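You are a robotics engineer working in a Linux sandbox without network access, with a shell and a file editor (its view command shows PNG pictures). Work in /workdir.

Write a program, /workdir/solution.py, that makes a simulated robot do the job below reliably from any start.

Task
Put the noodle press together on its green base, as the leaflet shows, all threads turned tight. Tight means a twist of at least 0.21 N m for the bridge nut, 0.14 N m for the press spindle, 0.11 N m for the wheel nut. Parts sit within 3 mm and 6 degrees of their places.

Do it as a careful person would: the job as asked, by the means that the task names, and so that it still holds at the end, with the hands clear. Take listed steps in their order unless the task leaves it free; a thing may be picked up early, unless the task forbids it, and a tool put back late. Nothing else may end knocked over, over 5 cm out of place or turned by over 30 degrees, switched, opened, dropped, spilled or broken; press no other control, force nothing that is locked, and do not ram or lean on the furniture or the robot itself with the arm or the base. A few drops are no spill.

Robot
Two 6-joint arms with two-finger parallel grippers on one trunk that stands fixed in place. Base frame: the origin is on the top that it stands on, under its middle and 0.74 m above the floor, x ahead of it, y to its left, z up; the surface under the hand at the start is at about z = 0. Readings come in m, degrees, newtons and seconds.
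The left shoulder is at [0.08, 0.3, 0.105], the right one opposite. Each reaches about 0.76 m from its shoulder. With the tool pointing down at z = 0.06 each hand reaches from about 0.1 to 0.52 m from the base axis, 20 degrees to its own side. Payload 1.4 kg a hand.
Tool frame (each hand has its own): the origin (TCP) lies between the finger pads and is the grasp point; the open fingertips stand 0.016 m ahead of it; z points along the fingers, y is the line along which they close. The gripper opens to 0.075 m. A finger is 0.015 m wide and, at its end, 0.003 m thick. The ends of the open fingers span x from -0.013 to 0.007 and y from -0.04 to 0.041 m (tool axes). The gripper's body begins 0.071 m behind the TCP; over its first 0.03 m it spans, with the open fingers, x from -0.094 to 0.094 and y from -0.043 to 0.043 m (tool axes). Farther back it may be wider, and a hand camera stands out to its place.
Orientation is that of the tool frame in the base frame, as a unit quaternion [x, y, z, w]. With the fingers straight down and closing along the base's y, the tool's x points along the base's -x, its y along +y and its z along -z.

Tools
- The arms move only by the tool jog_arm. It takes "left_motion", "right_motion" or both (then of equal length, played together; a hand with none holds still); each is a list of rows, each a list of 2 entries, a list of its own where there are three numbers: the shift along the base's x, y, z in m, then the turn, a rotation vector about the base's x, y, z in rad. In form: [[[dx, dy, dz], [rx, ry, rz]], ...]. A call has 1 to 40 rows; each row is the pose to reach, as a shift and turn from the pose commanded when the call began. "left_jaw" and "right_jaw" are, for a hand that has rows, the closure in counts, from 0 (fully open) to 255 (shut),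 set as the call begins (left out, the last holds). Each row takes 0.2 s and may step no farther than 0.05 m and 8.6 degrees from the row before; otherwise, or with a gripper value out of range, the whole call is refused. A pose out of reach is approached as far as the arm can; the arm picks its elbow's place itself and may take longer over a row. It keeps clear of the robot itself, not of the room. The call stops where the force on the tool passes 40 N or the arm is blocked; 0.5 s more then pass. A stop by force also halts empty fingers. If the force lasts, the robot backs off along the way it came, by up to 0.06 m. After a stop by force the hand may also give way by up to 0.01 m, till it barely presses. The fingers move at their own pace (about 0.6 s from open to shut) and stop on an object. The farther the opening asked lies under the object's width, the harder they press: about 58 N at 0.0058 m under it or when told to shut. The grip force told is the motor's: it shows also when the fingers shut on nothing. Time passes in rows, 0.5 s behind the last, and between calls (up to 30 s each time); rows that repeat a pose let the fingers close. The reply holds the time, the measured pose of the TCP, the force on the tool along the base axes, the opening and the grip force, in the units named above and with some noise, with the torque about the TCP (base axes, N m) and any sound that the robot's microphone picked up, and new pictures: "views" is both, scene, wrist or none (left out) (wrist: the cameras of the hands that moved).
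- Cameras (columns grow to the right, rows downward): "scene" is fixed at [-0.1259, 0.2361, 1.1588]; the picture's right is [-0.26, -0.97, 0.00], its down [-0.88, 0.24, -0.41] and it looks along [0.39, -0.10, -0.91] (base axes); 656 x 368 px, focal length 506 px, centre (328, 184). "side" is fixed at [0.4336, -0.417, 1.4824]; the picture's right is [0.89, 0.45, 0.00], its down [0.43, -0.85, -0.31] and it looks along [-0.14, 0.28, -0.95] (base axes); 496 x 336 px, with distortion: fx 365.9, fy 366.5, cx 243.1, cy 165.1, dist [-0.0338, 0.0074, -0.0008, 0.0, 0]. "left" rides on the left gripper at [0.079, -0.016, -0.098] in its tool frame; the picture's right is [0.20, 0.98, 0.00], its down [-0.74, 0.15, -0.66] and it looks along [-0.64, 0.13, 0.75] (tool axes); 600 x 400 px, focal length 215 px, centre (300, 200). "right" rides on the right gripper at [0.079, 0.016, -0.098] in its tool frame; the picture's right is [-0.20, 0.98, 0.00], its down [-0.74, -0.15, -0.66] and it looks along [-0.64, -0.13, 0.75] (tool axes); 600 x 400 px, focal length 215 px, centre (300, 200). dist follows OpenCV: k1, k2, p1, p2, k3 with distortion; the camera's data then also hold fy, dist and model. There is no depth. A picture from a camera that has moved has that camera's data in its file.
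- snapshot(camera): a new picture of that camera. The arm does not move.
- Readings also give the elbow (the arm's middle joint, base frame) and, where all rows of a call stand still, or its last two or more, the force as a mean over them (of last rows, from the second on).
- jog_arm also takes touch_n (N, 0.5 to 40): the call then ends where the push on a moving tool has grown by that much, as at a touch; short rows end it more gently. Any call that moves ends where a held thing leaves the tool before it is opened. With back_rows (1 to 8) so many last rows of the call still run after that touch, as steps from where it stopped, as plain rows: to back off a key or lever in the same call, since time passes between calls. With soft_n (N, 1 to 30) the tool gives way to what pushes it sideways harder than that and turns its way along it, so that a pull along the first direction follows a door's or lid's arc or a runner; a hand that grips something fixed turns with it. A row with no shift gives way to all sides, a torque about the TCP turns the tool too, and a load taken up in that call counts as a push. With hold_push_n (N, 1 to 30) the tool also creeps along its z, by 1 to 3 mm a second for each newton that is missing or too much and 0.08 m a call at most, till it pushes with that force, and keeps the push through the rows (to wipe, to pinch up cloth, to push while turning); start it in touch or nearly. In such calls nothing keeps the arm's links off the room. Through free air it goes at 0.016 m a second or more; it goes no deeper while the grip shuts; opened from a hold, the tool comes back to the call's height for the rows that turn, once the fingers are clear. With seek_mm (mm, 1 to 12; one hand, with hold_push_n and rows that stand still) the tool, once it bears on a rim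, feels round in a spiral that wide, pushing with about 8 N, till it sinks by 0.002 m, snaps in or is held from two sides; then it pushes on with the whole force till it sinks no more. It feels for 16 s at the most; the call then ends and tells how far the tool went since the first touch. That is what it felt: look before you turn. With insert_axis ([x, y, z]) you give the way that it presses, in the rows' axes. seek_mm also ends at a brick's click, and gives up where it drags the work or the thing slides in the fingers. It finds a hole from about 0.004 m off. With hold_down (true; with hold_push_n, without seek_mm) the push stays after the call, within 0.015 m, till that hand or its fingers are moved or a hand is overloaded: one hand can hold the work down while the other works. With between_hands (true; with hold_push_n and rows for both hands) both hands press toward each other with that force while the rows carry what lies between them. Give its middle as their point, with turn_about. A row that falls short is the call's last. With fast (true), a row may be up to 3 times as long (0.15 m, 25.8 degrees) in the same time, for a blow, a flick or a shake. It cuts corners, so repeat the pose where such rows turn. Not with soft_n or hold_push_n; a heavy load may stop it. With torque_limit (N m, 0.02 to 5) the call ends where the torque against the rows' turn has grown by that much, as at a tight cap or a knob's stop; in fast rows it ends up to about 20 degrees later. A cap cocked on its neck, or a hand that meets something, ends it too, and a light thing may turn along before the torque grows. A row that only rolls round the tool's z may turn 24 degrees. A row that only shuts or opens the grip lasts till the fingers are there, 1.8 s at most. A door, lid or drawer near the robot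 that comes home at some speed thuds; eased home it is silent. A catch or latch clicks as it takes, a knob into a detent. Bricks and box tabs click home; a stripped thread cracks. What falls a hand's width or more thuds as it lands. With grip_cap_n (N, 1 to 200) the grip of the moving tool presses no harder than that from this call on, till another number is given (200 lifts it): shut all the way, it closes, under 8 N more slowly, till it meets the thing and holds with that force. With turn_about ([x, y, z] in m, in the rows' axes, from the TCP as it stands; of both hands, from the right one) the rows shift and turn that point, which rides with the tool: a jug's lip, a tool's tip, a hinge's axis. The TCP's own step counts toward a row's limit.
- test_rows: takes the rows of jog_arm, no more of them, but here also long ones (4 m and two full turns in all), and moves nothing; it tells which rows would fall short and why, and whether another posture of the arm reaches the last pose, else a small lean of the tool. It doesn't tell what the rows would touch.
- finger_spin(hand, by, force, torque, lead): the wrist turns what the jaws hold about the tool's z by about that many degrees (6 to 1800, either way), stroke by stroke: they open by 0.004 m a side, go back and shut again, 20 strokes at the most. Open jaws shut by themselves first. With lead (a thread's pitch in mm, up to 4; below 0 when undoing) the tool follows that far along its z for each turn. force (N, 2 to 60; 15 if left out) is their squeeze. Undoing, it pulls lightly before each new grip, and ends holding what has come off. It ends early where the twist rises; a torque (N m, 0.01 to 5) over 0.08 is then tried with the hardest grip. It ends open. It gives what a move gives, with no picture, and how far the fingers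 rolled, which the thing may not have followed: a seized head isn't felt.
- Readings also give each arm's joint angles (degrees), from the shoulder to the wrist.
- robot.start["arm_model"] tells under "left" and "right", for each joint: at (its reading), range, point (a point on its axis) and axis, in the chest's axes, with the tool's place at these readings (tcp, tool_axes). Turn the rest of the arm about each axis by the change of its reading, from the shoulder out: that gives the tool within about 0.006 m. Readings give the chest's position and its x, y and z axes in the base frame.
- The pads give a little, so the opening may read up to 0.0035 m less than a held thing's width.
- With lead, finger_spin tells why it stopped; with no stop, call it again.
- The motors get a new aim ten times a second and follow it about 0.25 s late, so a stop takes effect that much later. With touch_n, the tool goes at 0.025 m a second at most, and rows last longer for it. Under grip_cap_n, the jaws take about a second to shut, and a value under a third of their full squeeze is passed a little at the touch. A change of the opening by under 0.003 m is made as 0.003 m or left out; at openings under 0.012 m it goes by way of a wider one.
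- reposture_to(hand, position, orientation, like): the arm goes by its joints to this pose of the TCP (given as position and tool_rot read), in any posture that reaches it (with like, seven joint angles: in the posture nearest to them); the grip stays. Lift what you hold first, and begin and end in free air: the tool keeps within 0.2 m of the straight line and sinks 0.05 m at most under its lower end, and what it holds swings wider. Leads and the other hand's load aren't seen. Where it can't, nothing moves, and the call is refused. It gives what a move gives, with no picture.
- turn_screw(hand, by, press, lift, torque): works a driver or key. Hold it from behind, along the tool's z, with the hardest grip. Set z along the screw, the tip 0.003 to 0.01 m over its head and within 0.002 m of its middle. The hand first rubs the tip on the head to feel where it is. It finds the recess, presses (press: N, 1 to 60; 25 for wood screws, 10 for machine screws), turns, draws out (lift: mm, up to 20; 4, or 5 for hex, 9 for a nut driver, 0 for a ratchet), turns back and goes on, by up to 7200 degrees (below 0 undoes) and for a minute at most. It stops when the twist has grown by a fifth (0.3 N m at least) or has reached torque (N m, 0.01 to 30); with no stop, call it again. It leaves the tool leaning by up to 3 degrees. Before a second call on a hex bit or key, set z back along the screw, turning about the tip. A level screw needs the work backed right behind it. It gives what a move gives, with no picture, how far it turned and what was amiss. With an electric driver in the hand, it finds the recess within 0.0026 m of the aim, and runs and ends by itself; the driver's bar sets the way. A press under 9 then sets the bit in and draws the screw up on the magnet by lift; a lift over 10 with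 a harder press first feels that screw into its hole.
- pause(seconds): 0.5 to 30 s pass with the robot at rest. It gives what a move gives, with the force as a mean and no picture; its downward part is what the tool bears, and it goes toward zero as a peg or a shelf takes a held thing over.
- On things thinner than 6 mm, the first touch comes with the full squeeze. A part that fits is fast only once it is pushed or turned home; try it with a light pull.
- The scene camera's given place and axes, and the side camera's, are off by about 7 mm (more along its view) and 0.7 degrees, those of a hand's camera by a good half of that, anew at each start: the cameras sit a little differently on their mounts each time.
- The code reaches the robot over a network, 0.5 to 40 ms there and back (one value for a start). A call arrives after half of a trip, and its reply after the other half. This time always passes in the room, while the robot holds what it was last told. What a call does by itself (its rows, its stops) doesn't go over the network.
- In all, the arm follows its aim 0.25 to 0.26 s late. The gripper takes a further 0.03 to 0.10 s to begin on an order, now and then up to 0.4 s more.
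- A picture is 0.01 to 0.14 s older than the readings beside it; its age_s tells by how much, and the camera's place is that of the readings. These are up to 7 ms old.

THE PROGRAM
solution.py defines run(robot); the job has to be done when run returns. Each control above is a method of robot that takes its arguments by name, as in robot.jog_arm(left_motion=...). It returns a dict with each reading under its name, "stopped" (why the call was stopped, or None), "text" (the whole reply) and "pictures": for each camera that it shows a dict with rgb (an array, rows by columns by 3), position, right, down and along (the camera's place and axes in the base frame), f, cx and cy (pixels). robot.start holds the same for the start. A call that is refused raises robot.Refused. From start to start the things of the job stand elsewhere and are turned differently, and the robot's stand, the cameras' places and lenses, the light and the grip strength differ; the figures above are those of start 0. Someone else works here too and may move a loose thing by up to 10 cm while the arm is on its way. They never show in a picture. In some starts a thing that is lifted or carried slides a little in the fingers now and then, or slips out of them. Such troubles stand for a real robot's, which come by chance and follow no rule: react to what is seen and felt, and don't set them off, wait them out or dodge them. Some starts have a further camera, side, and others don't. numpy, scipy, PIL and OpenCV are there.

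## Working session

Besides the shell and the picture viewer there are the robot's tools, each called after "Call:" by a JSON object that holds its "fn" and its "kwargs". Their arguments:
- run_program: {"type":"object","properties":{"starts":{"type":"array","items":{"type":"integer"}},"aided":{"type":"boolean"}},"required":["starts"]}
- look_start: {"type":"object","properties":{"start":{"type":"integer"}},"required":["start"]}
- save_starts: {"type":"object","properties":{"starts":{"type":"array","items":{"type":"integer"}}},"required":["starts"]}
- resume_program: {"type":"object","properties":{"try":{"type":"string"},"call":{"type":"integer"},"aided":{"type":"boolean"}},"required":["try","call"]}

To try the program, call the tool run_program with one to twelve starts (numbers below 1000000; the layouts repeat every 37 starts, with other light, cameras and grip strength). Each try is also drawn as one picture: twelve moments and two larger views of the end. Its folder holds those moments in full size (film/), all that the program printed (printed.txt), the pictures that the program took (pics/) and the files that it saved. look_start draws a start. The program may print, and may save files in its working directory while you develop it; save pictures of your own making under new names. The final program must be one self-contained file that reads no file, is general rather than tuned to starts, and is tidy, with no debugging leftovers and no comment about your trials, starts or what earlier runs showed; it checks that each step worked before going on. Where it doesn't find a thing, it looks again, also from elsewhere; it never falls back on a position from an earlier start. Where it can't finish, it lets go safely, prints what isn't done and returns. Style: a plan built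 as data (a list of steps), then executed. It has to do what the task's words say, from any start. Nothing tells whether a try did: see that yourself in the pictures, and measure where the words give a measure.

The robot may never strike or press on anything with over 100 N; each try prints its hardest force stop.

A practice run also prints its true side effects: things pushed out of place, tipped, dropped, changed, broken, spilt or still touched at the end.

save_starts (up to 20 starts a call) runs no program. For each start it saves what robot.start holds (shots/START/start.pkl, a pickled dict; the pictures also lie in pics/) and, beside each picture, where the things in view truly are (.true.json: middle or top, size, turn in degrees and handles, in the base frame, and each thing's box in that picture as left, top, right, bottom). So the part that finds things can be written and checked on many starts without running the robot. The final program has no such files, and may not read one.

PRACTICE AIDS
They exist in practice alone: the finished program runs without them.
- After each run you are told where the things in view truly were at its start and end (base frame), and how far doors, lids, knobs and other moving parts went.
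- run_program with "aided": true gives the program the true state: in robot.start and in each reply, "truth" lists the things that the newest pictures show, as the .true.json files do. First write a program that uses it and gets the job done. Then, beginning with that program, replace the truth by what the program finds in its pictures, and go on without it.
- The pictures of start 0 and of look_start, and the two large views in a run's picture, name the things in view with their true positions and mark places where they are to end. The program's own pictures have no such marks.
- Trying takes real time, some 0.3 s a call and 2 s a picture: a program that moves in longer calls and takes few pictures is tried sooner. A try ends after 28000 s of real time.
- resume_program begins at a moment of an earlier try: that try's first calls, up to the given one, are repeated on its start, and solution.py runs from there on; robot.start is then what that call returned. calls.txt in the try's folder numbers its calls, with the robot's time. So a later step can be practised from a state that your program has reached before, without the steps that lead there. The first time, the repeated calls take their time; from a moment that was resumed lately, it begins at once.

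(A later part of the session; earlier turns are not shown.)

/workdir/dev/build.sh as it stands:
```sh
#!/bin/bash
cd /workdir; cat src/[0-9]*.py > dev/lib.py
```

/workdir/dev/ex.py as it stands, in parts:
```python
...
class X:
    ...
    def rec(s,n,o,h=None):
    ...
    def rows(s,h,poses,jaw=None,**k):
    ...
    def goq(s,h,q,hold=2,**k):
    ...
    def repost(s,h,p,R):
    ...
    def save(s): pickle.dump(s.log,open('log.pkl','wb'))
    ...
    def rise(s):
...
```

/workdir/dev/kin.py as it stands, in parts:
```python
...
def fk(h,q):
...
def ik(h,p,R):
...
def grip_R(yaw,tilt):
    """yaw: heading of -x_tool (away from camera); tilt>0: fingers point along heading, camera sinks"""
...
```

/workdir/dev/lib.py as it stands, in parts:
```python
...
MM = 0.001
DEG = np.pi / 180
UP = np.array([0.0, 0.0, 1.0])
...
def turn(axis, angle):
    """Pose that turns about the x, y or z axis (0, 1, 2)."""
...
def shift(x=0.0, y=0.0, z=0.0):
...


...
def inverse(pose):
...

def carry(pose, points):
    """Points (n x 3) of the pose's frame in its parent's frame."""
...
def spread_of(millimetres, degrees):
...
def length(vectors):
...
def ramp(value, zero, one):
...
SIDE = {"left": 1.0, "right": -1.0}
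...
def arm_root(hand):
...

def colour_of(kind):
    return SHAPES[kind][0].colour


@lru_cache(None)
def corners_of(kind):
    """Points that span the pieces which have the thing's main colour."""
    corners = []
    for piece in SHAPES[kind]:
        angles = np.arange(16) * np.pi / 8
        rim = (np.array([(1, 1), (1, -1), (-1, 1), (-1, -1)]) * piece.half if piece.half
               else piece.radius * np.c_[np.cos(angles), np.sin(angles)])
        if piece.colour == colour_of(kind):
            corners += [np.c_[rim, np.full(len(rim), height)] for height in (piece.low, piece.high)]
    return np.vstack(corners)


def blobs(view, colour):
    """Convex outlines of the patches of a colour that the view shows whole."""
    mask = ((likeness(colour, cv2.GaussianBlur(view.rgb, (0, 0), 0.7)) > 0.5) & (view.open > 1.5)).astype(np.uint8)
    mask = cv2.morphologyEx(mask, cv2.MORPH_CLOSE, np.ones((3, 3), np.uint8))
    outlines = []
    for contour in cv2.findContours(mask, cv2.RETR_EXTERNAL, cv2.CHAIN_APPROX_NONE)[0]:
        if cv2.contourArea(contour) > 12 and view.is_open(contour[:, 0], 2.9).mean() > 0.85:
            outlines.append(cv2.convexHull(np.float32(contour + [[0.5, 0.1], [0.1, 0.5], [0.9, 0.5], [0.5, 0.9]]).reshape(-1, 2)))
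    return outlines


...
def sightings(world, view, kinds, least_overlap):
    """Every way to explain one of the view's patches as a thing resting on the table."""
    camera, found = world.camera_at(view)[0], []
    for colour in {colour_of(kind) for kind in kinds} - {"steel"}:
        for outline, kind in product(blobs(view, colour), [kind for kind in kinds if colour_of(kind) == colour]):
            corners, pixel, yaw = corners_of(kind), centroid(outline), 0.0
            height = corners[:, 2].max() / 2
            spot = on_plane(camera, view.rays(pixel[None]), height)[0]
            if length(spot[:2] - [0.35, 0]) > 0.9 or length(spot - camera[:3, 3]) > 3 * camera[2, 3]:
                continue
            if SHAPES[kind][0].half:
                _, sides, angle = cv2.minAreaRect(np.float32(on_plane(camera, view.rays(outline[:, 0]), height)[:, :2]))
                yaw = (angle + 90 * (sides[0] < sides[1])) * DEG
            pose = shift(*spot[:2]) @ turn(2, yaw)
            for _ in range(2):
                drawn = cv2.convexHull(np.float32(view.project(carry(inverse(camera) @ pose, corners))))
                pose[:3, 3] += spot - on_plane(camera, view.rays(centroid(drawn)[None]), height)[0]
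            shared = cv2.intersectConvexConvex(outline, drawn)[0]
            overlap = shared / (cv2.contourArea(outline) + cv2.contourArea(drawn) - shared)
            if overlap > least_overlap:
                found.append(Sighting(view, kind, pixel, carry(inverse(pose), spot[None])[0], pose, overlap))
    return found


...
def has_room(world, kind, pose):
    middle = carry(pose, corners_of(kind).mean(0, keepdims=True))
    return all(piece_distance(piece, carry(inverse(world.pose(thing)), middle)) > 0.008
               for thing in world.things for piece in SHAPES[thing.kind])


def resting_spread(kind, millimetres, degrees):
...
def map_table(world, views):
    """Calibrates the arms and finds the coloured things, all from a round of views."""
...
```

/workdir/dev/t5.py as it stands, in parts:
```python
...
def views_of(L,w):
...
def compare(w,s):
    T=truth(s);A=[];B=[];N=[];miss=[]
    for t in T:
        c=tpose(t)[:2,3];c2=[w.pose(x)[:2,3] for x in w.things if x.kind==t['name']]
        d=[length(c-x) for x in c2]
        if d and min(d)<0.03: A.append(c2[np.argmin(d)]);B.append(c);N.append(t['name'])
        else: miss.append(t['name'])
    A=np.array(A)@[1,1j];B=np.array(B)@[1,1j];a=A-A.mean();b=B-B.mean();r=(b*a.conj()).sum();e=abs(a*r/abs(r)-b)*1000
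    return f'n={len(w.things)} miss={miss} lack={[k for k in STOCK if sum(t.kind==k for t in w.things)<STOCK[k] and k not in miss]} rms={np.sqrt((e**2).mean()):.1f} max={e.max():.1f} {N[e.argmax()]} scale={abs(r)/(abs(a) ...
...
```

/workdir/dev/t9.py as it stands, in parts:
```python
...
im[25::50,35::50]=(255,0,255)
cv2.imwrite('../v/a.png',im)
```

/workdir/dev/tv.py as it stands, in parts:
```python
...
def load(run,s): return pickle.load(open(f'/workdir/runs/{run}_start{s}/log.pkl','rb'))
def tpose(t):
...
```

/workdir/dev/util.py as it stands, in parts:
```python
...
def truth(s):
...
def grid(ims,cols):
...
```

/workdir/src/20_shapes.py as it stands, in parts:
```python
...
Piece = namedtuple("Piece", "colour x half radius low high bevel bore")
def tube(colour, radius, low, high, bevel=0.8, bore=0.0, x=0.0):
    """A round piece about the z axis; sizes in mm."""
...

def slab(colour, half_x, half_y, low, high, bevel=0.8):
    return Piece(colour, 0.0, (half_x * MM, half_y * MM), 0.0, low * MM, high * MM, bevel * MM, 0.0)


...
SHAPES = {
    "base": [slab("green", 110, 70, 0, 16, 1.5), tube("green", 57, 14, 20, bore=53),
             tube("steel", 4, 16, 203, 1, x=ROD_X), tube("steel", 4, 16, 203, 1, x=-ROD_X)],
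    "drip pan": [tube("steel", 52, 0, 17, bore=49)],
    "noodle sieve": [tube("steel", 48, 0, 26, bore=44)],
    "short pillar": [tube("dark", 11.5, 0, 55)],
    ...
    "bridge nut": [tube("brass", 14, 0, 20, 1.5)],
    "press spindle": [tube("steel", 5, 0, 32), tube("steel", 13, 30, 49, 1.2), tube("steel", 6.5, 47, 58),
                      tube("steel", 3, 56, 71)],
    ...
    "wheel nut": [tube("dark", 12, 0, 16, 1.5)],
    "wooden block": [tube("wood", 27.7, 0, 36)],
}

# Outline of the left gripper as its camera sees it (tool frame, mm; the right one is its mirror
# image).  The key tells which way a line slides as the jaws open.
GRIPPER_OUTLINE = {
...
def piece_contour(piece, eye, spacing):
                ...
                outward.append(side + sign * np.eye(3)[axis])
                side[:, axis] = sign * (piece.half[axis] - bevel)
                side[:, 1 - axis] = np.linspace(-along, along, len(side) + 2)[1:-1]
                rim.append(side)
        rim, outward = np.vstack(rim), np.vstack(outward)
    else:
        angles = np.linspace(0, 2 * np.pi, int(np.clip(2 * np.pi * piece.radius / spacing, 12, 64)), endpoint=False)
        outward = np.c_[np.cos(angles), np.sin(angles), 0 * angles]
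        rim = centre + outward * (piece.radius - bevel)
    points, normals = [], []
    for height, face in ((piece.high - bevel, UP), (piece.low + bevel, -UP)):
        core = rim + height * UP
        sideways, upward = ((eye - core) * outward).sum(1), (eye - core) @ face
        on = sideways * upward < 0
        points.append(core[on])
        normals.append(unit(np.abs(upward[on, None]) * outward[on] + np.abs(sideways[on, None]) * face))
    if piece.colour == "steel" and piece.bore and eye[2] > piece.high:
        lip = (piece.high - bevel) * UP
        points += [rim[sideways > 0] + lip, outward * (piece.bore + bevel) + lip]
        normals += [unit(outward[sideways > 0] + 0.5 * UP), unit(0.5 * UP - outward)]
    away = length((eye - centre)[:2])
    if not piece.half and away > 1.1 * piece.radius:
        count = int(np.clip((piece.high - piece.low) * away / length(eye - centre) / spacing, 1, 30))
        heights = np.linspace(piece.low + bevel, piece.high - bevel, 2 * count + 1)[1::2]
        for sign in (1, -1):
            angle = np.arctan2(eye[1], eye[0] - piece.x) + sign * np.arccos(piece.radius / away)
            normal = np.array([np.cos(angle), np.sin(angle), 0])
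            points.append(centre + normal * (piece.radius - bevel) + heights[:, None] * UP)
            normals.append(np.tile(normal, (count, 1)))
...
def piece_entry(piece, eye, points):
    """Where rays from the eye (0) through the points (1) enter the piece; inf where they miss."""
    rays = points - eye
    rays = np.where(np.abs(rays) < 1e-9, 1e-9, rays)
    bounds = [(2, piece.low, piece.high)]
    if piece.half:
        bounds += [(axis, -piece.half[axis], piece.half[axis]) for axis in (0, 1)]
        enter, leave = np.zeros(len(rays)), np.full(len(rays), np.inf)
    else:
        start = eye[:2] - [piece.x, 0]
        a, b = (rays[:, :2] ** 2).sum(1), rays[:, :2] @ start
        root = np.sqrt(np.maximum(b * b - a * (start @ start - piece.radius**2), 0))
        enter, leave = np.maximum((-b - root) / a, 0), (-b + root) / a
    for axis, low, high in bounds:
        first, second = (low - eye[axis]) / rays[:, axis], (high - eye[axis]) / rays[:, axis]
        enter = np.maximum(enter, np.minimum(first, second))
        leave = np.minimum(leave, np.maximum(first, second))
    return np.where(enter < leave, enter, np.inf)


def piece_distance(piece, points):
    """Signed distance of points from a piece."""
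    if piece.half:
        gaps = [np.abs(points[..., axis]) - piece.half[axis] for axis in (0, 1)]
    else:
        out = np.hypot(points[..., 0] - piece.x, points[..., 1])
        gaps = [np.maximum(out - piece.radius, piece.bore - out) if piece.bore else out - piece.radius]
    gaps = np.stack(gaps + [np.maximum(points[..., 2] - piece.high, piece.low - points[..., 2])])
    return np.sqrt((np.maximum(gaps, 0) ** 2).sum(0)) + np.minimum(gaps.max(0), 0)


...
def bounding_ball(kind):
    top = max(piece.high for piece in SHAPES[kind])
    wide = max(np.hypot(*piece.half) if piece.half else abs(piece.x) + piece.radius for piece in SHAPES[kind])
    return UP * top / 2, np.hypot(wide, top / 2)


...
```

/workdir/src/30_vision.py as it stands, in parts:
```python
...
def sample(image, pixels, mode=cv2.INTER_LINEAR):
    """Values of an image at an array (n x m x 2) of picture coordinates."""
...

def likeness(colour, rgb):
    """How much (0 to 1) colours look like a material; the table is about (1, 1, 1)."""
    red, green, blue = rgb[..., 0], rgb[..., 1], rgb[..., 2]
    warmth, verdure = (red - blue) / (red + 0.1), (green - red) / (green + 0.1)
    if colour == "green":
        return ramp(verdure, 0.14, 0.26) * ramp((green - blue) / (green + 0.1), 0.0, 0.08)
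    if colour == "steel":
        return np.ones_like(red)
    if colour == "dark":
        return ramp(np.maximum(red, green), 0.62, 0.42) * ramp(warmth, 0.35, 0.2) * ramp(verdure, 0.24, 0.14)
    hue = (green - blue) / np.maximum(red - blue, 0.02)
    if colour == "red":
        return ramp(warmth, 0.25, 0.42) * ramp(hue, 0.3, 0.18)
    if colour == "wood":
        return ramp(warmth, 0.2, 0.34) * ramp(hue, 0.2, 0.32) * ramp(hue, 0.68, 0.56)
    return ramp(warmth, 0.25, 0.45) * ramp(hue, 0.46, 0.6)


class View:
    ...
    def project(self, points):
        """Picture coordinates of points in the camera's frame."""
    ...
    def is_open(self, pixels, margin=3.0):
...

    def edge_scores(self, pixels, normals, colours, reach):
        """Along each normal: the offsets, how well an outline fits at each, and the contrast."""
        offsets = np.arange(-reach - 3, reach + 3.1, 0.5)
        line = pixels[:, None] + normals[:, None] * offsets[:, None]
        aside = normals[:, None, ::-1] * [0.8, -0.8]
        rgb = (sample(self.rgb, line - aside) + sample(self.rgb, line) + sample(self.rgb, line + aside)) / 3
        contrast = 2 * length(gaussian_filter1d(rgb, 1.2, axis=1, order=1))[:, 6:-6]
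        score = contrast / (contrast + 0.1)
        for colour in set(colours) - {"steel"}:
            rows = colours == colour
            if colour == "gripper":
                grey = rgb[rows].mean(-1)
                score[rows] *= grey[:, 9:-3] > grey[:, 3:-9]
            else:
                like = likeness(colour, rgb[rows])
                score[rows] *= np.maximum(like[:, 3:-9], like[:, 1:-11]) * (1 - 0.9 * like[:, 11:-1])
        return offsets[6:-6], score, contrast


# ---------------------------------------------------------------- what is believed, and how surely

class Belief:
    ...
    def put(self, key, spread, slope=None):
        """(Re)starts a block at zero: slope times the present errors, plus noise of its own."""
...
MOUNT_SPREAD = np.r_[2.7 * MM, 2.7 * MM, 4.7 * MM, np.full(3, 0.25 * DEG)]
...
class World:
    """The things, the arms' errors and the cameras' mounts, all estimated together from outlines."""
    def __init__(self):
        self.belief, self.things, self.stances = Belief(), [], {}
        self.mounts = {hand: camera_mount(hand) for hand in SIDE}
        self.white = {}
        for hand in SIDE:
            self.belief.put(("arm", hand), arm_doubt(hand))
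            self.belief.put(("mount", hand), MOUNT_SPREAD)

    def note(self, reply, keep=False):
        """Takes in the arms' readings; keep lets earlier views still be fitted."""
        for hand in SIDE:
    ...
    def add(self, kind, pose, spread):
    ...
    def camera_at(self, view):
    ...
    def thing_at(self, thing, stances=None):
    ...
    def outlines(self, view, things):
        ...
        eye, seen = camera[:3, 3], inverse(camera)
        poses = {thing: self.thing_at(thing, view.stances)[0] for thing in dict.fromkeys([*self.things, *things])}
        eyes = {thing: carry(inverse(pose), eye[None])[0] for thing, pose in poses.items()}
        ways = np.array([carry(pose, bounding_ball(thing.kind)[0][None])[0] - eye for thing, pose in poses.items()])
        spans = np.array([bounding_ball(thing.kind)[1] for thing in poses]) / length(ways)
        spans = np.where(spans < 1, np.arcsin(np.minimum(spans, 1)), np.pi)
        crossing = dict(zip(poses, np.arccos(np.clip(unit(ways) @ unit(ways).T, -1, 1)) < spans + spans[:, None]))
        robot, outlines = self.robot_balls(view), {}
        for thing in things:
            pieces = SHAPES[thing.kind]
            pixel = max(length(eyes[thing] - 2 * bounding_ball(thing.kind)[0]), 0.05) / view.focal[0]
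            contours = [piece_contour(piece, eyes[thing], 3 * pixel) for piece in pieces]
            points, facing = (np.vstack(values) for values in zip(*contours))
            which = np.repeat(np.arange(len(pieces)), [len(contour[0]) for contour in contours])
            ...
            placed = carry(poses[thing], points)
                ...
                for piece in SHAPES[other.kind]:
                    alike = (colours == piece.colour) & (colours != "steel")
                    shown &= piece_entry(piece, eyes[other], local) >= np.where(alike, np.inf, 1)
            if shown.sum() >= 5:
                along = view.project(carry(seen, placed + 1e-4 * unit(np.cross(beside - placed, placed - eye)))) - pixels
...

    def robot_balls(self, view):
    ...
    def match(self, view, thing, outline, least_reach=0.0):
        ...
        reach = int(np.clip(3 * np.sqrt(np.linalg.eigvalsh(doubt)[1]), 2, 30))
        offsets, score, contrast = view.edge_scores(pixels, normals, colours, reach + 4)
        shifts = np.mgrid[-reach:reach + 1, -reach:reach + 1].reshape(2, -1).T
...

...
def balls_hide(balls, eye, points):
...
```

View /workdir/v/a.png

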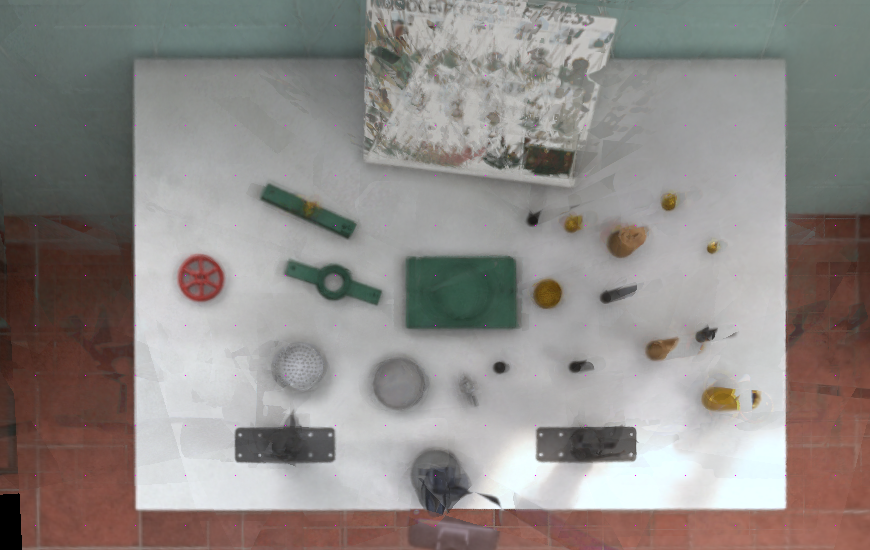

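```bash
cd /workdir; python - <<'EOF'
p='src/20_shapes.py';s=open(p).read()
s=s.replace('''def slab(colour, half_x, half_y, low, high, bevel=0.8):
    return Piece(colour, 0.0,''','''def slab(colour, half_x, half_y, low, high, bevel=0.8, x=0.0):
    return Piece(colour, x * MM,''')
s=s.replace('tube("steel", 52, 0, 17, bore=49)','tube("rim", 51.6, 0, 16, bore=49.2)').replace('tube("steel", 48, 0, 26, bore=44)','tube("rim", 47.3, 0, 25.5, bore=44.7)')
s=s.replace('''    "wooden block": [tube("wood", 27.7, 0, 36)],
''','''    "wooden block": [tube("wood", 27.7, 0, 36)],
    "leaflet": [slab("", 152, 215, -5, 3, x=150), slab("", 60, 215, -160, 0, x=80)],
    "foot plate": [slab("", 37, 101, 0, 18)],
    "mast foot": [tube("", 57, 0, 90)],
''')
a=s.index('''    if piece.colour == "steel" and piece.bore''');b=s.index("    away = length((eye - centre)")
s=s[:a]+s[b:]
s=s.replace('''        rim = centre + outward * (piece.radius - bevel)
''','''        rim = centre + outward * (piece.radius - bevel)
        if piece.colour == "rim":
            return outward * (piece.radius + piece.bore) / 2 + piece.high * UP, outward
''')
s=s.replace('''        bounds += [(axis, -piece.half[axis], piece.half[axis]) for axis in (0, 1)]
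''','''        bounds += [(0, piece.x - piece.half[0], piece.x + piece.half[0]), (1, -piece.half[1], piece.half[1])]
''')
s=s.replace("gaps = [np.abs(points[..., axis]) - piece.half[axis] for axis in (0, 1)]","gaps = [np.abs(points[..., 0] - piece.x) - piece.half[0], np.abs(points[..., 1]) - piece.half[1]]")
s=s.replace("wide = max(np.hypot(*piece.half) if piece.half else abs(piece.x) + piece.radius for piece in SHAPES[kind])","wide = max(abs(piece.x) + (np.hypot(*piece.half) if piece.half else piece.radius) for piece in SHAPES[kind])")
s=s.replace('''# Outline of the left gripper''','''
def colour_of(kind):
    """The main colour of a kind; things without one are only obstacles."""
    return SHAPES[kind][0].colour


# Outline of the left gripper''')
open(p,'w').write(s)
p='src/30_vision.py';s=open(p).read()
s=s.replace('''    if colour == "steel":
        return np.ones_like(red)
''','')
s=s.replace("def edge_scores(self, pixels, normals, colours, reach):","def edge_scores(self, pixels, normals, colours, reach, distance=1.0):")
s=s.replace('''                score[rows] *= grey[:, 9:-3] > grey[:, 3:-9]
''','''                score[rows] *= grey[:, 9:-3] > grey[:, 3:-9]
            elif colour == "rim":
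                half = int(np.clip(2.5 + 2.5 * MM * self.focal[0] / distance, 3, 6))
                grey = gaussian_filter1d(rgb[rows].mean(-1), half / 4, axis=1)
                rises = [grey - np.roll(grey, by, 1) for by in (half, -half)]
                contrast[rows] = np.maximum(0.2 * sum(rises) + 0.6 * np.minimum(*rises), 0)[:, 6:-6]
                score[rows] = contrast[rows] / (contrast[rows] + 0.05)
''')
s=s.replace('''        for thing in things:
            pieces = SHAPES[thing.kind]
''','''        for thing in [thing for thing in things if colour_of(thing.kind)]:
            pieces = SHAPES[thing.kind]
''')
s=s.replace('''                    alike = (colours == piece.colour) & (colours != "steel")
                    shown &= piece_entry(piece, eyes[other], local) >= np.where(alike, np.inf, 1)
''','''                    alike = (colours == piece.colour) & (piece.colour not in SHINY)
                    if other is not thing or piece.colour != "rim":
                        shown &= piece_entry(piece, eyes[other], local) >= np.where(alike, np.inf, 1)
''')
s=s.replace('''def likeness(''','''SHINY = {"steel", "rim"}


def likeness(''')
s=s.replace("view.edge_scores(pixels, normals, colours, reach + 4)","view.edge_scores(pixels, normals, colours, reach + 4, length(middle[0] - camera[:3, 3]))")
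s=s.replace('''            self.belief.put(("mount", hand), MOUNT_SPREAD)
''','''            self.belief.put(("mount", hand), MOUNT_SPREAD)
            self.add("foot plate", shift(*arm_root(hand)[:2]), spread_of(1, 1))
        self.add("mast foot", np.eye(4), spread_of(1, 1))
''')
open(p,'w').write(s)
p='src/40_find.py';s=open(p).read()
s=s.replace('''def colour_of(kind):
    return SHAPES[kind][0].colour
''','''def paints_of(kind):
    return frozenset(piece.colour for piece in SHAPES[kind]) - SHINY


def piece_corners(piece):
    angles = np.arange(16) * np.pi / 8
    rim = (np.array([(1, 1), (1, -1), (-1, 1), (-1, -1)]) * piece.half if piece.half
           else piece.radius * np.c_[np.cos(angles), np.sin(angles)]) + [piece.x, 0]
    return np.vstack([np.c_[rim, np.full(len(rim), height)] for height in (piece.low, piece.high)])
''')
a=s.index('''    """Points that span the pieces''');b=s.index('def blobs')
s=s[:a]+'''    """Points that span a thing's painted pieces."""
    return np.vstack([piece_corners(piece) for piece in SHAPES[kind] if piece.colour in paints_of(kind)])


'''+s[b:]
s=s.replace('''def blobs(view, colour):
    """Convex outlines of the patches of a colour that the view shows whole."""
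    mask = ((likeness(colour, cv2.GaussianBlur(view.rgb, (0, 0), 0.7)) > 0.5) & (view.open > 1.5)).astype(np.uint8)
''','''def blobs(view, paints):
    """Convex outlines of the patches of some colours that the view shows whole."""
    smooth = cv2.GaussianBlur(view.rgb, (0, 0), 0.7)
    mask = ((sum(likeness(colour, smooth) for colour in paints) > 0.5) & (view.open > 1.5)).astype(np.uint8)
''')
s=s.replace('''    for colour in {colour_of(kind) for kind in kinds} - {"steel"}:
        for outline, kind in product(blobs(view, colour), [kind for kind in kinds if colour_of(kind) == colour]):''','''    for paints in dict.fromkeys(filter(None, map(paints_of, kinds))):
        for outline, kind in product(blobs(view, paints), [kind for kind in kinds if paints_of(kind) == paints]):''')
s=s.replace("middle = carry(pose, corners_of(kind).mean(0, keepdims=True))","middle = carry(pose, bounding_ball(kind)[0][None])")
s+='''

def find_leaflet(world, views, base):
    """The leaflet leans behind the base; it is where the views show dense print."""
    pose = world.pose(base)
    behind = pose @ turn(2, np.pi / 2 * np.sign(pose[0, 1]))
    back, aside, yaw = np.mgrid[0.15:0.31:0.008, -0.16:0.161:0.01, -16:16.1:2].reshape(3, -1)
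    poses = behind @ shift(back, aside, 0.004) @ turn(2, yaw * DEG) @ turn(1, -60 * DEG)
    face = [(up, side, 0) for up in (0.03, 0.1, 0.17, 0.24) for side in (-0.185, -0.09, 0, 0.09, 0.185)]
    frame = [(-0.02, side, 0) for _, side, _ in face[:5]] + [(up, side, 0) for up, _, _ in face[::5] for side in (-0.23, 0.23)]
    score, seen = 0.0, 0.5
    for view in views:
        grey = view.rgb.mean(2)
        ink = cv2.morphologyEx(grey, cv2.MORPH_BLACKHAT, np.ones((7, 7), np.uint8)) > 0.2
        ink = cv2.morphologyEx(np.float32(ink), cv2.MORPH_CLOSE, np.ones((15, 15), np.uint8))
        pixels = view.project(carry(inverse(world.camera_at(view)[0]) @ poses, np.array(face + frame)))
        shown = view.is_open(pixels)
        score = score + ((sample(cv2.GaussianBlur(ink, (0, 0), 3), pixels) - 0.3) * shown) @ np.r_[np.ones(len(face)), -np.ones(len(frame))]
    return world.add("leaflet", poses[score.argmax()], spread_of(1, 1))


GRID = 2 * MM


def unexplained(world, view, camera):
    """Pixels that show neither the robot, nor a known thing, nor anything colourful."""
    rgb = cv2.blur(view.rgb, (5, 5))
    taken = np.uint8((rgb.min(2) < 0.72 * rgb.max(2)) | (view.open < 2))
    for thing in world.things:
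        for piece in SHAPES[thing.kind]:
            corners = carry(inverse(camera) @ world.thing_at(thing, view.stances)[0], piece_corners(piece))
            if (corners[:, 2] > 0.02).any():
                cv2.fillConvexPoly(taken, cv2.convexHull(np.int32(view.project(corners[corners[:, 2] > 0.02]))), 1)
    return np.float32(1 - cv2.dilate(taken, np.ones((7, 7), np.uint8)))


def level_map(world, views, spots, feature):
    """A feature of the views, averaged over them on a level grid of spots."""
    total, weights = 0.0, 1.0
    for view in views:
        camera = world.camera_at(view)[0]
        seen = carry(inverse(camera), spots)
        pixels = view.project(seen)
        coarse = spots[::4, ::4]
        hidden = balls_hide(world.robot_balls(view), camera[:3, 3], coarse.reshape(-1, 3)).reshape(coarse.shape[:2])
        weight = (sample(unexplained(world, view, camera), pixels) * cv2.resize(np.float32(~hidden), spots.shape[1::-1])
                  * (seen[..., 2] > 0.02) * (view.focal[0] / 200) * camera[2, 3] ** 2 / length(seen) ** 3)
        total, weights = total + weight * feature(view.rgb.mean(2), pixels), weights + weight
    return total / weights


def ridges(grey, pixels):
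    raised = cv2.morphologyEx(cv2.GaussianBlur(grey, (0, 0), 0.6), cv2.MORPH_TOPHAT, np.ones((5, 5), np.uint8))
    return sample(raised**2 / (raised**2 + 0.05**2), pixels)


def edge_directions(grey, pixels):
    """Edges as complex numbers whose angle is twice that of their normal."""
    slopes = np.gradient(cv2.GaussianBlur(sample(grey, pixels), (0, 0), 0.6))
    slope = slopes[0] + 1j * slopes[1]
    return slope**2 / (np.abs(slope) ** 2 + 0.04**2)


def lying_pose(kind, x, y, yaw):
    """A round thing on its side, with its middle at (x, y) and its top toward the yaw."""
    return (shift(x, y, max(piece.radius for piece in SHAPES[kind])) @ turn(2, yaw) @ turn(1, np.pi / 2)
            @ shift(*-bounding_ball(kind)[0]))


def find_shiny(world, views, kind, middle=(0.38, 0.0), reach=(0.52, 0.85)):
    """The likeliest pose of a steel thing near a place on the table, and its score."""
    x, y = np.mgrid[middle[0] - reach[0]:middle[0] + reach[0]:GRID, middle[1] - reach[1]:middle[1] + reach[1]:GRID]
    cells, piece = np.moveaxis(np.mgrid[-30:31, -30:31], 0, -1) * GRID, SHAPES[kind][0]
    if piece.colour == "rim":
        field = level_map(world, views, np.dstack([x, y, 0 * x + piece.high]), ridges)
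        off = (length(cells) - (piece.radius + piece.bore) / 2) / (2.5 * MM)
        ring = (1 - off**2) * np.exp(-off**2 / 2)
        trials = [(cv2.filter2D(field, -1, ring / ring.clip(0).sum()), np.eye(4))]
    else:
        field, trials = level_map(world, views, np.dstack([x, y, 0 * x + 0.013]), edge_directions), []
        for yaw in np.arange(36) * 10 * DEG:
            pose = lying_pose(kind, 0, 0, yaw)
            local = carry(inverse(pose), np.dstack([cells, np.full(cells.shape[:2], 0.013)]))
            inside = ramp(np.min([piece_distance(piece, local) for piece in SHAPES[kind]], 0), GRID / 2, -GRID / 2)
            slopes = np.gradient(cv2.GaussianBlur(inside, (0, 0), 0.8))
            stencil = (slopes[0] + 1j * slopes[1]) ** 2
            stencil /= np.abs(stencil).sum()
            trials.append((sum(cv2.filter2D(np.float32(part(field)), -1, part(stencil) - cv2.GaussianBlur(part(stencil), (0, 0), 8))
                               for part in (np.real, np.imag)), pose))
    score, pose = max(trials, key=lambda trial: trial[0].max())
    return shift(x.flat[score.argmax()], y.flat[score.argmax()]) @ pose, score
'''
open(p,'w').write(s)
EOF
cd dev; cat > t10.py <<'EOF'
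from t5 import *
def second(sc):
    i=np.unravel_index(sc.argmax(),sc.shape);c=sc.copy();c[max(i[0]-20,0):i[0]+20,max(i[1]-20,0):i[1]+20]=0;return '%.2f/%.2f'%(sc.max(),c.max())
ims=[]
for s in map(int,sys.argv[2:]):
    w=World();V=views_of(load(sys.argv[1],s),w);t=time.time();ms,_=map_table(w,V);t1=time.time()
    base=[x for x in w.things if x.kind=='base'][0]
    lf=find_leaflet(w,V,base);t2=time.time();o=[]
    for k in ('noodle sieve','drip pan','press spindle'):
        P,sc=find_shiny(w,V,k);x=w.add(k,P,resting_spread(k,3,3));o.append(second(sc))
    print(s,np.round([t1-t,t2-t1,time.time()-t2],1),compare(w,s),o)
    for th,pts,sz in ((x,np.array([[0,0,0.],[0,0,.071]]),None),(lf,np.array([[0,-.21,0],[0,.21,0],[.297,.21,0],[.297,-.21,0]]),1)):
        pr=lambda v:v.project(carry(inverse(w.camera_at(v)[0])@w.pose(th),pts))
        v=max(V,key=lambda v:v.is_open(pr(v)).sum()*1000+min(np.ptp(pr(v),axis=0).max(),900)*(v.camera in SIDE));p=pr(v).clip(0,v.size);mid=(p.min(0)+p.max(0))/2;k=150/np.ptp(p,axis=0).max()/1.3
        A=np.array([[k,0,75-k*mid[0]],[0,k,75-k*mid[1]]]);im=cv2.warpAffine(v.raw[...,::-1],A,(150,150));q=np.int32((pr(v)-.5)@A[:,:2].T+A[:,2])
        if sz: cv2.polylines(im,[q],True,(255,0,255))
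        else: cv2.circle(im,tuple(q[0].tolist()),2,(255,0,255),-1);cv2.circle(im,tuple(q[1].tolist()),2,(0,255,0),-1);cv2.putText(im,str(s),(2,12),0,.4,(0,0,255))
        ims.append(im)
cv2.imwrite('../v/a.png',grid(ims,12))
EOF
python - <<'EOF'
s=open('t5.py').read()
s=s.replace("c=tpose(t)[:2,3];c2=[w.pose(x)[:2,3] for","c=np.array(t['centre'][:2]);c2=[carry(w.pose(x),bounding_ball(x.kind)[0][None])[0,:2] for")
open('t5.py','w').write(s)
EOF
bash build.sh; export OMP_NUM_THREADS=1; python t10.py 006 0 2 3 4 5 6 7 8 9 10 11
```

```text
0 [4.9 0.7 7.2] n=22 miss=['thrust pad', 'bridge nut', 'press spindle'] lack=[] rms=1.2 max=2.0 noodle sieve scale=0.9968 ['0.39/0.08', '0.17/0.08', '0.15/0.08']
2 [4.8 0.7 6.8] n=22 miss=['noodle die'] lack=[] rms=1.1 max=2.9 press spindle scale=0.9987 ['0.27/0.09', '0.19/0.04', '0.18/0.08']
3 [4.7 0.7 6.4] n=23 miss=[] lack=[] rms=1.0 max=2.0 press spindle scale=0.9977 ['0.25/0.06', '0.16/0.05', '0.15/0.10']
4 [4.2 0.6 6.5] n=22 miss=['thrust pad', 'press bridge', 'bridge nut'] lack=[] rms=0.9 max=1.8 noodle sieve scale=0.9976 ['0.41/0.05', '0.12/0.04', '0.28/0.08']
5 [4.5 0.6 6.3] n=22 miss=['thrust pad', 'press bridge'] lack=[] rms=1.4 max=2.6 noodle sieve scale=0.9965 ['0.37/0.09', '0.13/0.10', '0.24/0.11']
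6 [4.4 0.7 6. ] n=21 miss=['thrust pad', 'press bridge'] lack=['wheel nut'] rms=1.7 max=3.0 press spindle scale=0.9953 ['0.43/0.07', '0.17/0.06', '0.19/0.11']
7 [4.1 0.6 6.4] n=21 miss=['thrust pad', 'press bridge', 'bridge nut', 'press spindle'] lack=[] rms=1.0 max=2.6 noodle sieve scale=0.9986 ['0.34/0.05', '0.08/0.06', '0.17/0.12']
8 [4.7 0.6 6.1] n=22 miss=['thrust pad', 'bridge nut'] lack=[] rms=0.9 max=1.8 noodle sieve scale=0.9979 ['0.33/0.06', '0.14/0.05', '0.18/0.10']
9 [3.7 0.5 6. ] n=22 miss=['thrust pad', 'bridge nut', 'press spindle'] lack=[] rms=1.3 max=2.3 hand wheel scale=0.9965 ['0.39/0.10', '0.17/0.06', '0.19/0.18']
10 [3.9 0.6 5.6] n=22 miss=['thrust pad', 'bridge nut', 'press spindle'] lack=[] rms=1.2 max=2.0 noodle sieve scale=0.9971 ['0.38/0.09', '0.17/0.07', '0.17/0.11']
11 [3.6 0.5 5.5] n=23 miss=[] lack=[] rms=1.1 max=2.3 press spindle scale=0.9969 ['0.40/0.05', '0.14/0.05', '0.17/0.07']
```

View /workdir/v/a.png

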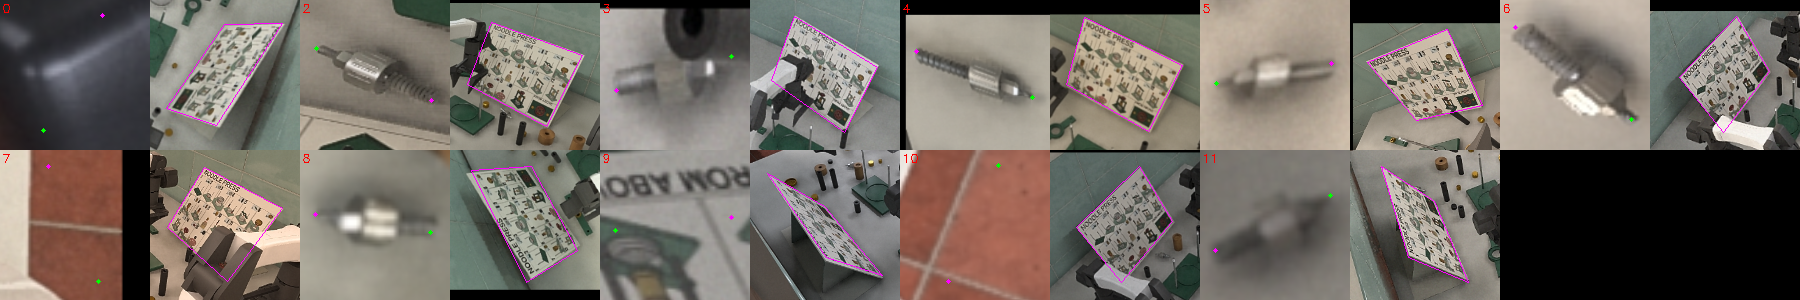

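```bash
cd /workdir/dev; cat > t11.py <<'EOF'
from t5 import *
for s in map(int,sys.argv[2:]):
    w=World();V=views_of(load(sys.argv[1],s),w);ms,_=map_table(w,V)
    F=[x for v in V for x in sightings(w,v,STOCK,0.4)]
    print(s)
    for t in truth(s):
        if t['name'] in ('thrust pad','bridge nut','press bridge','noodle die'):
            print(' ',t['name'],t['centre'][:2],[x.kind for x in w.things if length(w.pose(x)[:2,3]-t['centre'][:2])<0.03],{k:[round(f.overlap,2) for f in F if f.kind==k and length(f.pose[:2,3]-t['centre'][:2])<0.03] for k in STOCK if any(f.kind==k and length(f.pose[:2,3]-t['centre'][:2])<0.03 for f in F)})
EOF
export OMP_NUM_THREADS=1; python t11.py 006 0 2 4 7
```

```text
0
  noodle die [0.074, -0.165] ['noodle die'] {'dough barrel': [0.72, 0.8, 0.53, 0.72, 0.8], 'noodle die': [0.93, 0.95, 0.95, 0.93, 0.93, 0.95], 'bridge nut': [0.43, 0.4, 0.42], 'thrust pad': [0.43, 0.42]}
  thrust pad [0.479, 0.019] [] {'thrust pad': [0.67, 0.69, 0.73, 0.64, 0.71, 0.66, 0.59, 0.67]}
  press bridge [0.562, 0.441] ['press bridge'] {'barrel yoke': [0.57], 'press bridge': [0.63, 0.68, 0.71, 0.84, 0.84, 0.8, 0.71], 'bridge nut': [0.69, 0.51, 0.59, 0.77, 0.67, 0.58, 0.47], 'thrust pad': [0.77, 0.81, 0.77, 0.68, 0.77, 0.79, 0.82]}
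  bridge nut [0.562, -0.225] ['thrust pad'] {'bridge nut': [0.7, 0.66, 0.64, 0.72, 0.5, 0.69, 0.65, 0.49, 0.65, 0.73], 'thrust pad': [0.72, 0.76, 0.84, 0.75, 0.77, 0.76, 0.84, 0.84, 0.77, 0.78]}
  bridge nut [0.302, -0.34] ['bridge nut'] {'bridge nut': [0.84, 0.7, 0.81, 0.76, 0.86, 0.76, 0.7, 0.85, 0.75], 'thrust pad': [0.63, 0.71, 0.66, 0.69, 0.61, 0.76, 0.71, 0.64, 0.69]}
2
  noodle die [0.11, 0.167] [] {'dough barrel': [0.47], 'noodle die': [0.5, 0.5, 0.91, 0.6], 'bridge nut': [0.63, 0.62, 0.41, 0.56, 0.62, 0.48, 0.52], 'thrust pad': [0.59, 0.42, 0.57]}
  thrust pad [0.426, 0.004] ['thrust pad'] {'short pillar': [0.52, 0.55], 'bridge nut': [0.41, 0.42, 0.41, 0.43], 'thrust pad': [0.62, 0.78, 0.81, 0.74, 0.78, 0.62, 0.62]}
  press bridge [0.577, 0.487] ['press bridge'] {'barrel yoke': [0.54, 0.58, 0.46, 0.59], 'press bridge': [0.8, 0.73, 0.86, 0.42, 0.83, 0.8, 0.61, 0.86], 'wheel nut': [0.53], 'bridge nut': [0.83, 0.55, 0.81, 0.49, 0.41, 0.64, 0.8, 0.54, 0.68], 'thrust pad': [0.59, 0.72, 0.62, 0.69, 0.61, 0.78, 0.62, 0.76, 0.78]}
  bridge nut [0.473, 0.219] ['bridge nut'] {'bridge nut': [0.76, 0.72, 0.83, 0.81, 0.81, 0.74, 0.7, 0.72, 0.89], 'thrust pad': [0.74, 0.68, 0.64, 0.7, 0.67, 0.76, 0.81, 0.68, 0.63]}
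  bridge nut [0.428, -0.306] ['bridge nut'] {'bridge nut': [0.88, 0.63, 0.81, 0.82, 0.8, 0.75, 0.72], 'thrust pad': [0.59, 0.82, 0.66, 0.64, 0.71, 0.54, 0.77, 0.73]}
4
  noodle die [0.201, 0.091] ['noodle die'] {'dough barrel': [0.61, 0.67, 0.59, 0.78, 0.69], 'noodle die': [0.87, 0.86, 0.96, 0.98, 0.89, 0.92, 0.88, 0.89], 'bridge nut': [0.48, 0.43, 0.59, 0.48], 'thrust pad': [0.69]}
  thrust pad [0.236, -0.202] [] {'thrust pad': [0.5, 0.53, 0.79, 0.71, 0.5, 0.68, 0.53]}
  press bridge [0.253, 0.35] ['bridge nut'] {'barrel yoke': [0.57], 'press bridge': [0.83, 0.71, 0.85, 0.57, 0.75, 0.61], 'bridge nut': [0.67, 0.62, 0.75, 0.76, 0.78, 0.61, 0.73, 0.86], 'thrust pad': [0.77, 0.85, 0.71, 0.69, 0.65, 0.86, 0.73, 0.58]}
  bridge nut [0.304, -0.111] ['bridge nut'] {'bridge nut': [0.63, 0.72, 0.87, 0.8, 0.85, 0.81, 0.75, 0.79, 0.72], 'thrust pad': [0.85, 0.71, 0.58, 0.62, 0.63, 0.69, 0.72, 0.72, 0.71]}
  bridge nut [0.54, -0.402] ['thrust pad'] {'bridge nut': [0.78, 0.71, 0.77, 0.77, 0.55, 0.7, 0.66, 0.74], 'thrust pad': [0.67, 0.77, 0.68, 0.74, 0.86, 0.78, 0.83, 0.72]}
7
  noodle die [0.076, 0.137] ['noodle die'] {'dough barrel': [0.5, 0.77, 0.55, 0.49], 'noodle die': [0.94, 0.88, 0.98, 0.92, 0.93], 'bridge nut': [0.42, 0.43, 0.43, 0.52], 'thrust pad': [0.41, 0.5]}
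  thrust pad [0.627, -0.18] [] {'bridge nut': [0.44], 'thrust pad': [0.62, 0.64, 0.64, 0.66, 0.78, 0.5, 0.53, 0.68]}
  press bridge [0.542, 0.467] ['thrust pad'] {'barrel yoke': [0.43], 'press bridge': [0.73, 0.65, 0.66, 0.8, 0.75, 0.65], 'wheel nut': [0.59], 'bridge nut': [0.62, 0.56, 0.53, 0.8, 0.43, 0.64, 0.62, 0.53, 0.72], 'thrust pad': [0.8, 0.71, 0.67, 0.63, 0.51, 0.65, 0.78, 0.79, 0.73, 0.74]}
  bridge nut [0.354, -0.066] [] {'bridge nut': [0.54, 0.82, 0.83, 0.78, 0.81, 0.52, 0.65], 'thrust pad': [0.86, 0.62, 0.64, 0.71, 0.68, 0.86, 0.8]}
  bridge nut [0.285, 0.002] ['bridge nut'] {'bridge nut': [0.9, 0.68, 0.83, 0.83, 0.81, 0.83, 0.81, 0.83, 0.7], 'thrust pad': [0.61, 0.76, 0.62, 0.62, 0.68, 0.67, 0.69, 0.66, 0.74]}
```

```bash
cd /workdir; cat > solution.py <<'EOF'
import sys; sys.path.insert(0,'/workdir/dev')
from ex import *
def run(robot):
    x=X(robot);x.rise()
    h='right'
    p=np.array([0.37,-0.1,0.29]);R=grip_R(0.5,np.radians(58));x.repost(h,p,R);q0=ik(h,p,R)[0]
    for d in list(np.arange(1,7)*0.2)+list(1.2-np.arange(1,13)*0.2)+list(-1.2+np.arange(1,10)*0.2):
        x.rows(h,[fk(h,q0+np.radians(d))])
    x.rec('pause',robot.pause(seconds=1));x.rec('pause',robot.pause(seconds=5))
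    for A,n,rep in ((0.8,8,1),(-0.8,8,1),(0.8,8,2)):
        x.rows(h,[fk(h,q0+np.radians(A*(1-i/n)*(-1)**i)) for i in range(n+1) for _ in range(rep)])
    for d in (8,0,-8,0):
        x.goq(h,q0+np.radians(d)*np.array([1,-1,1,-1,1,1]),hold=0);x.rec('pause',robot.pause(seconds=0.5))
    for j in (40,80,120,160,200,240,255,200,190,186,100):
        o=x.rows(h,[x.cmd[h]],jaw=j);print(j,o['right_gripper_width'],o['time'],end='; ')
    x.save()
EOF
```

```text
(no output)
```

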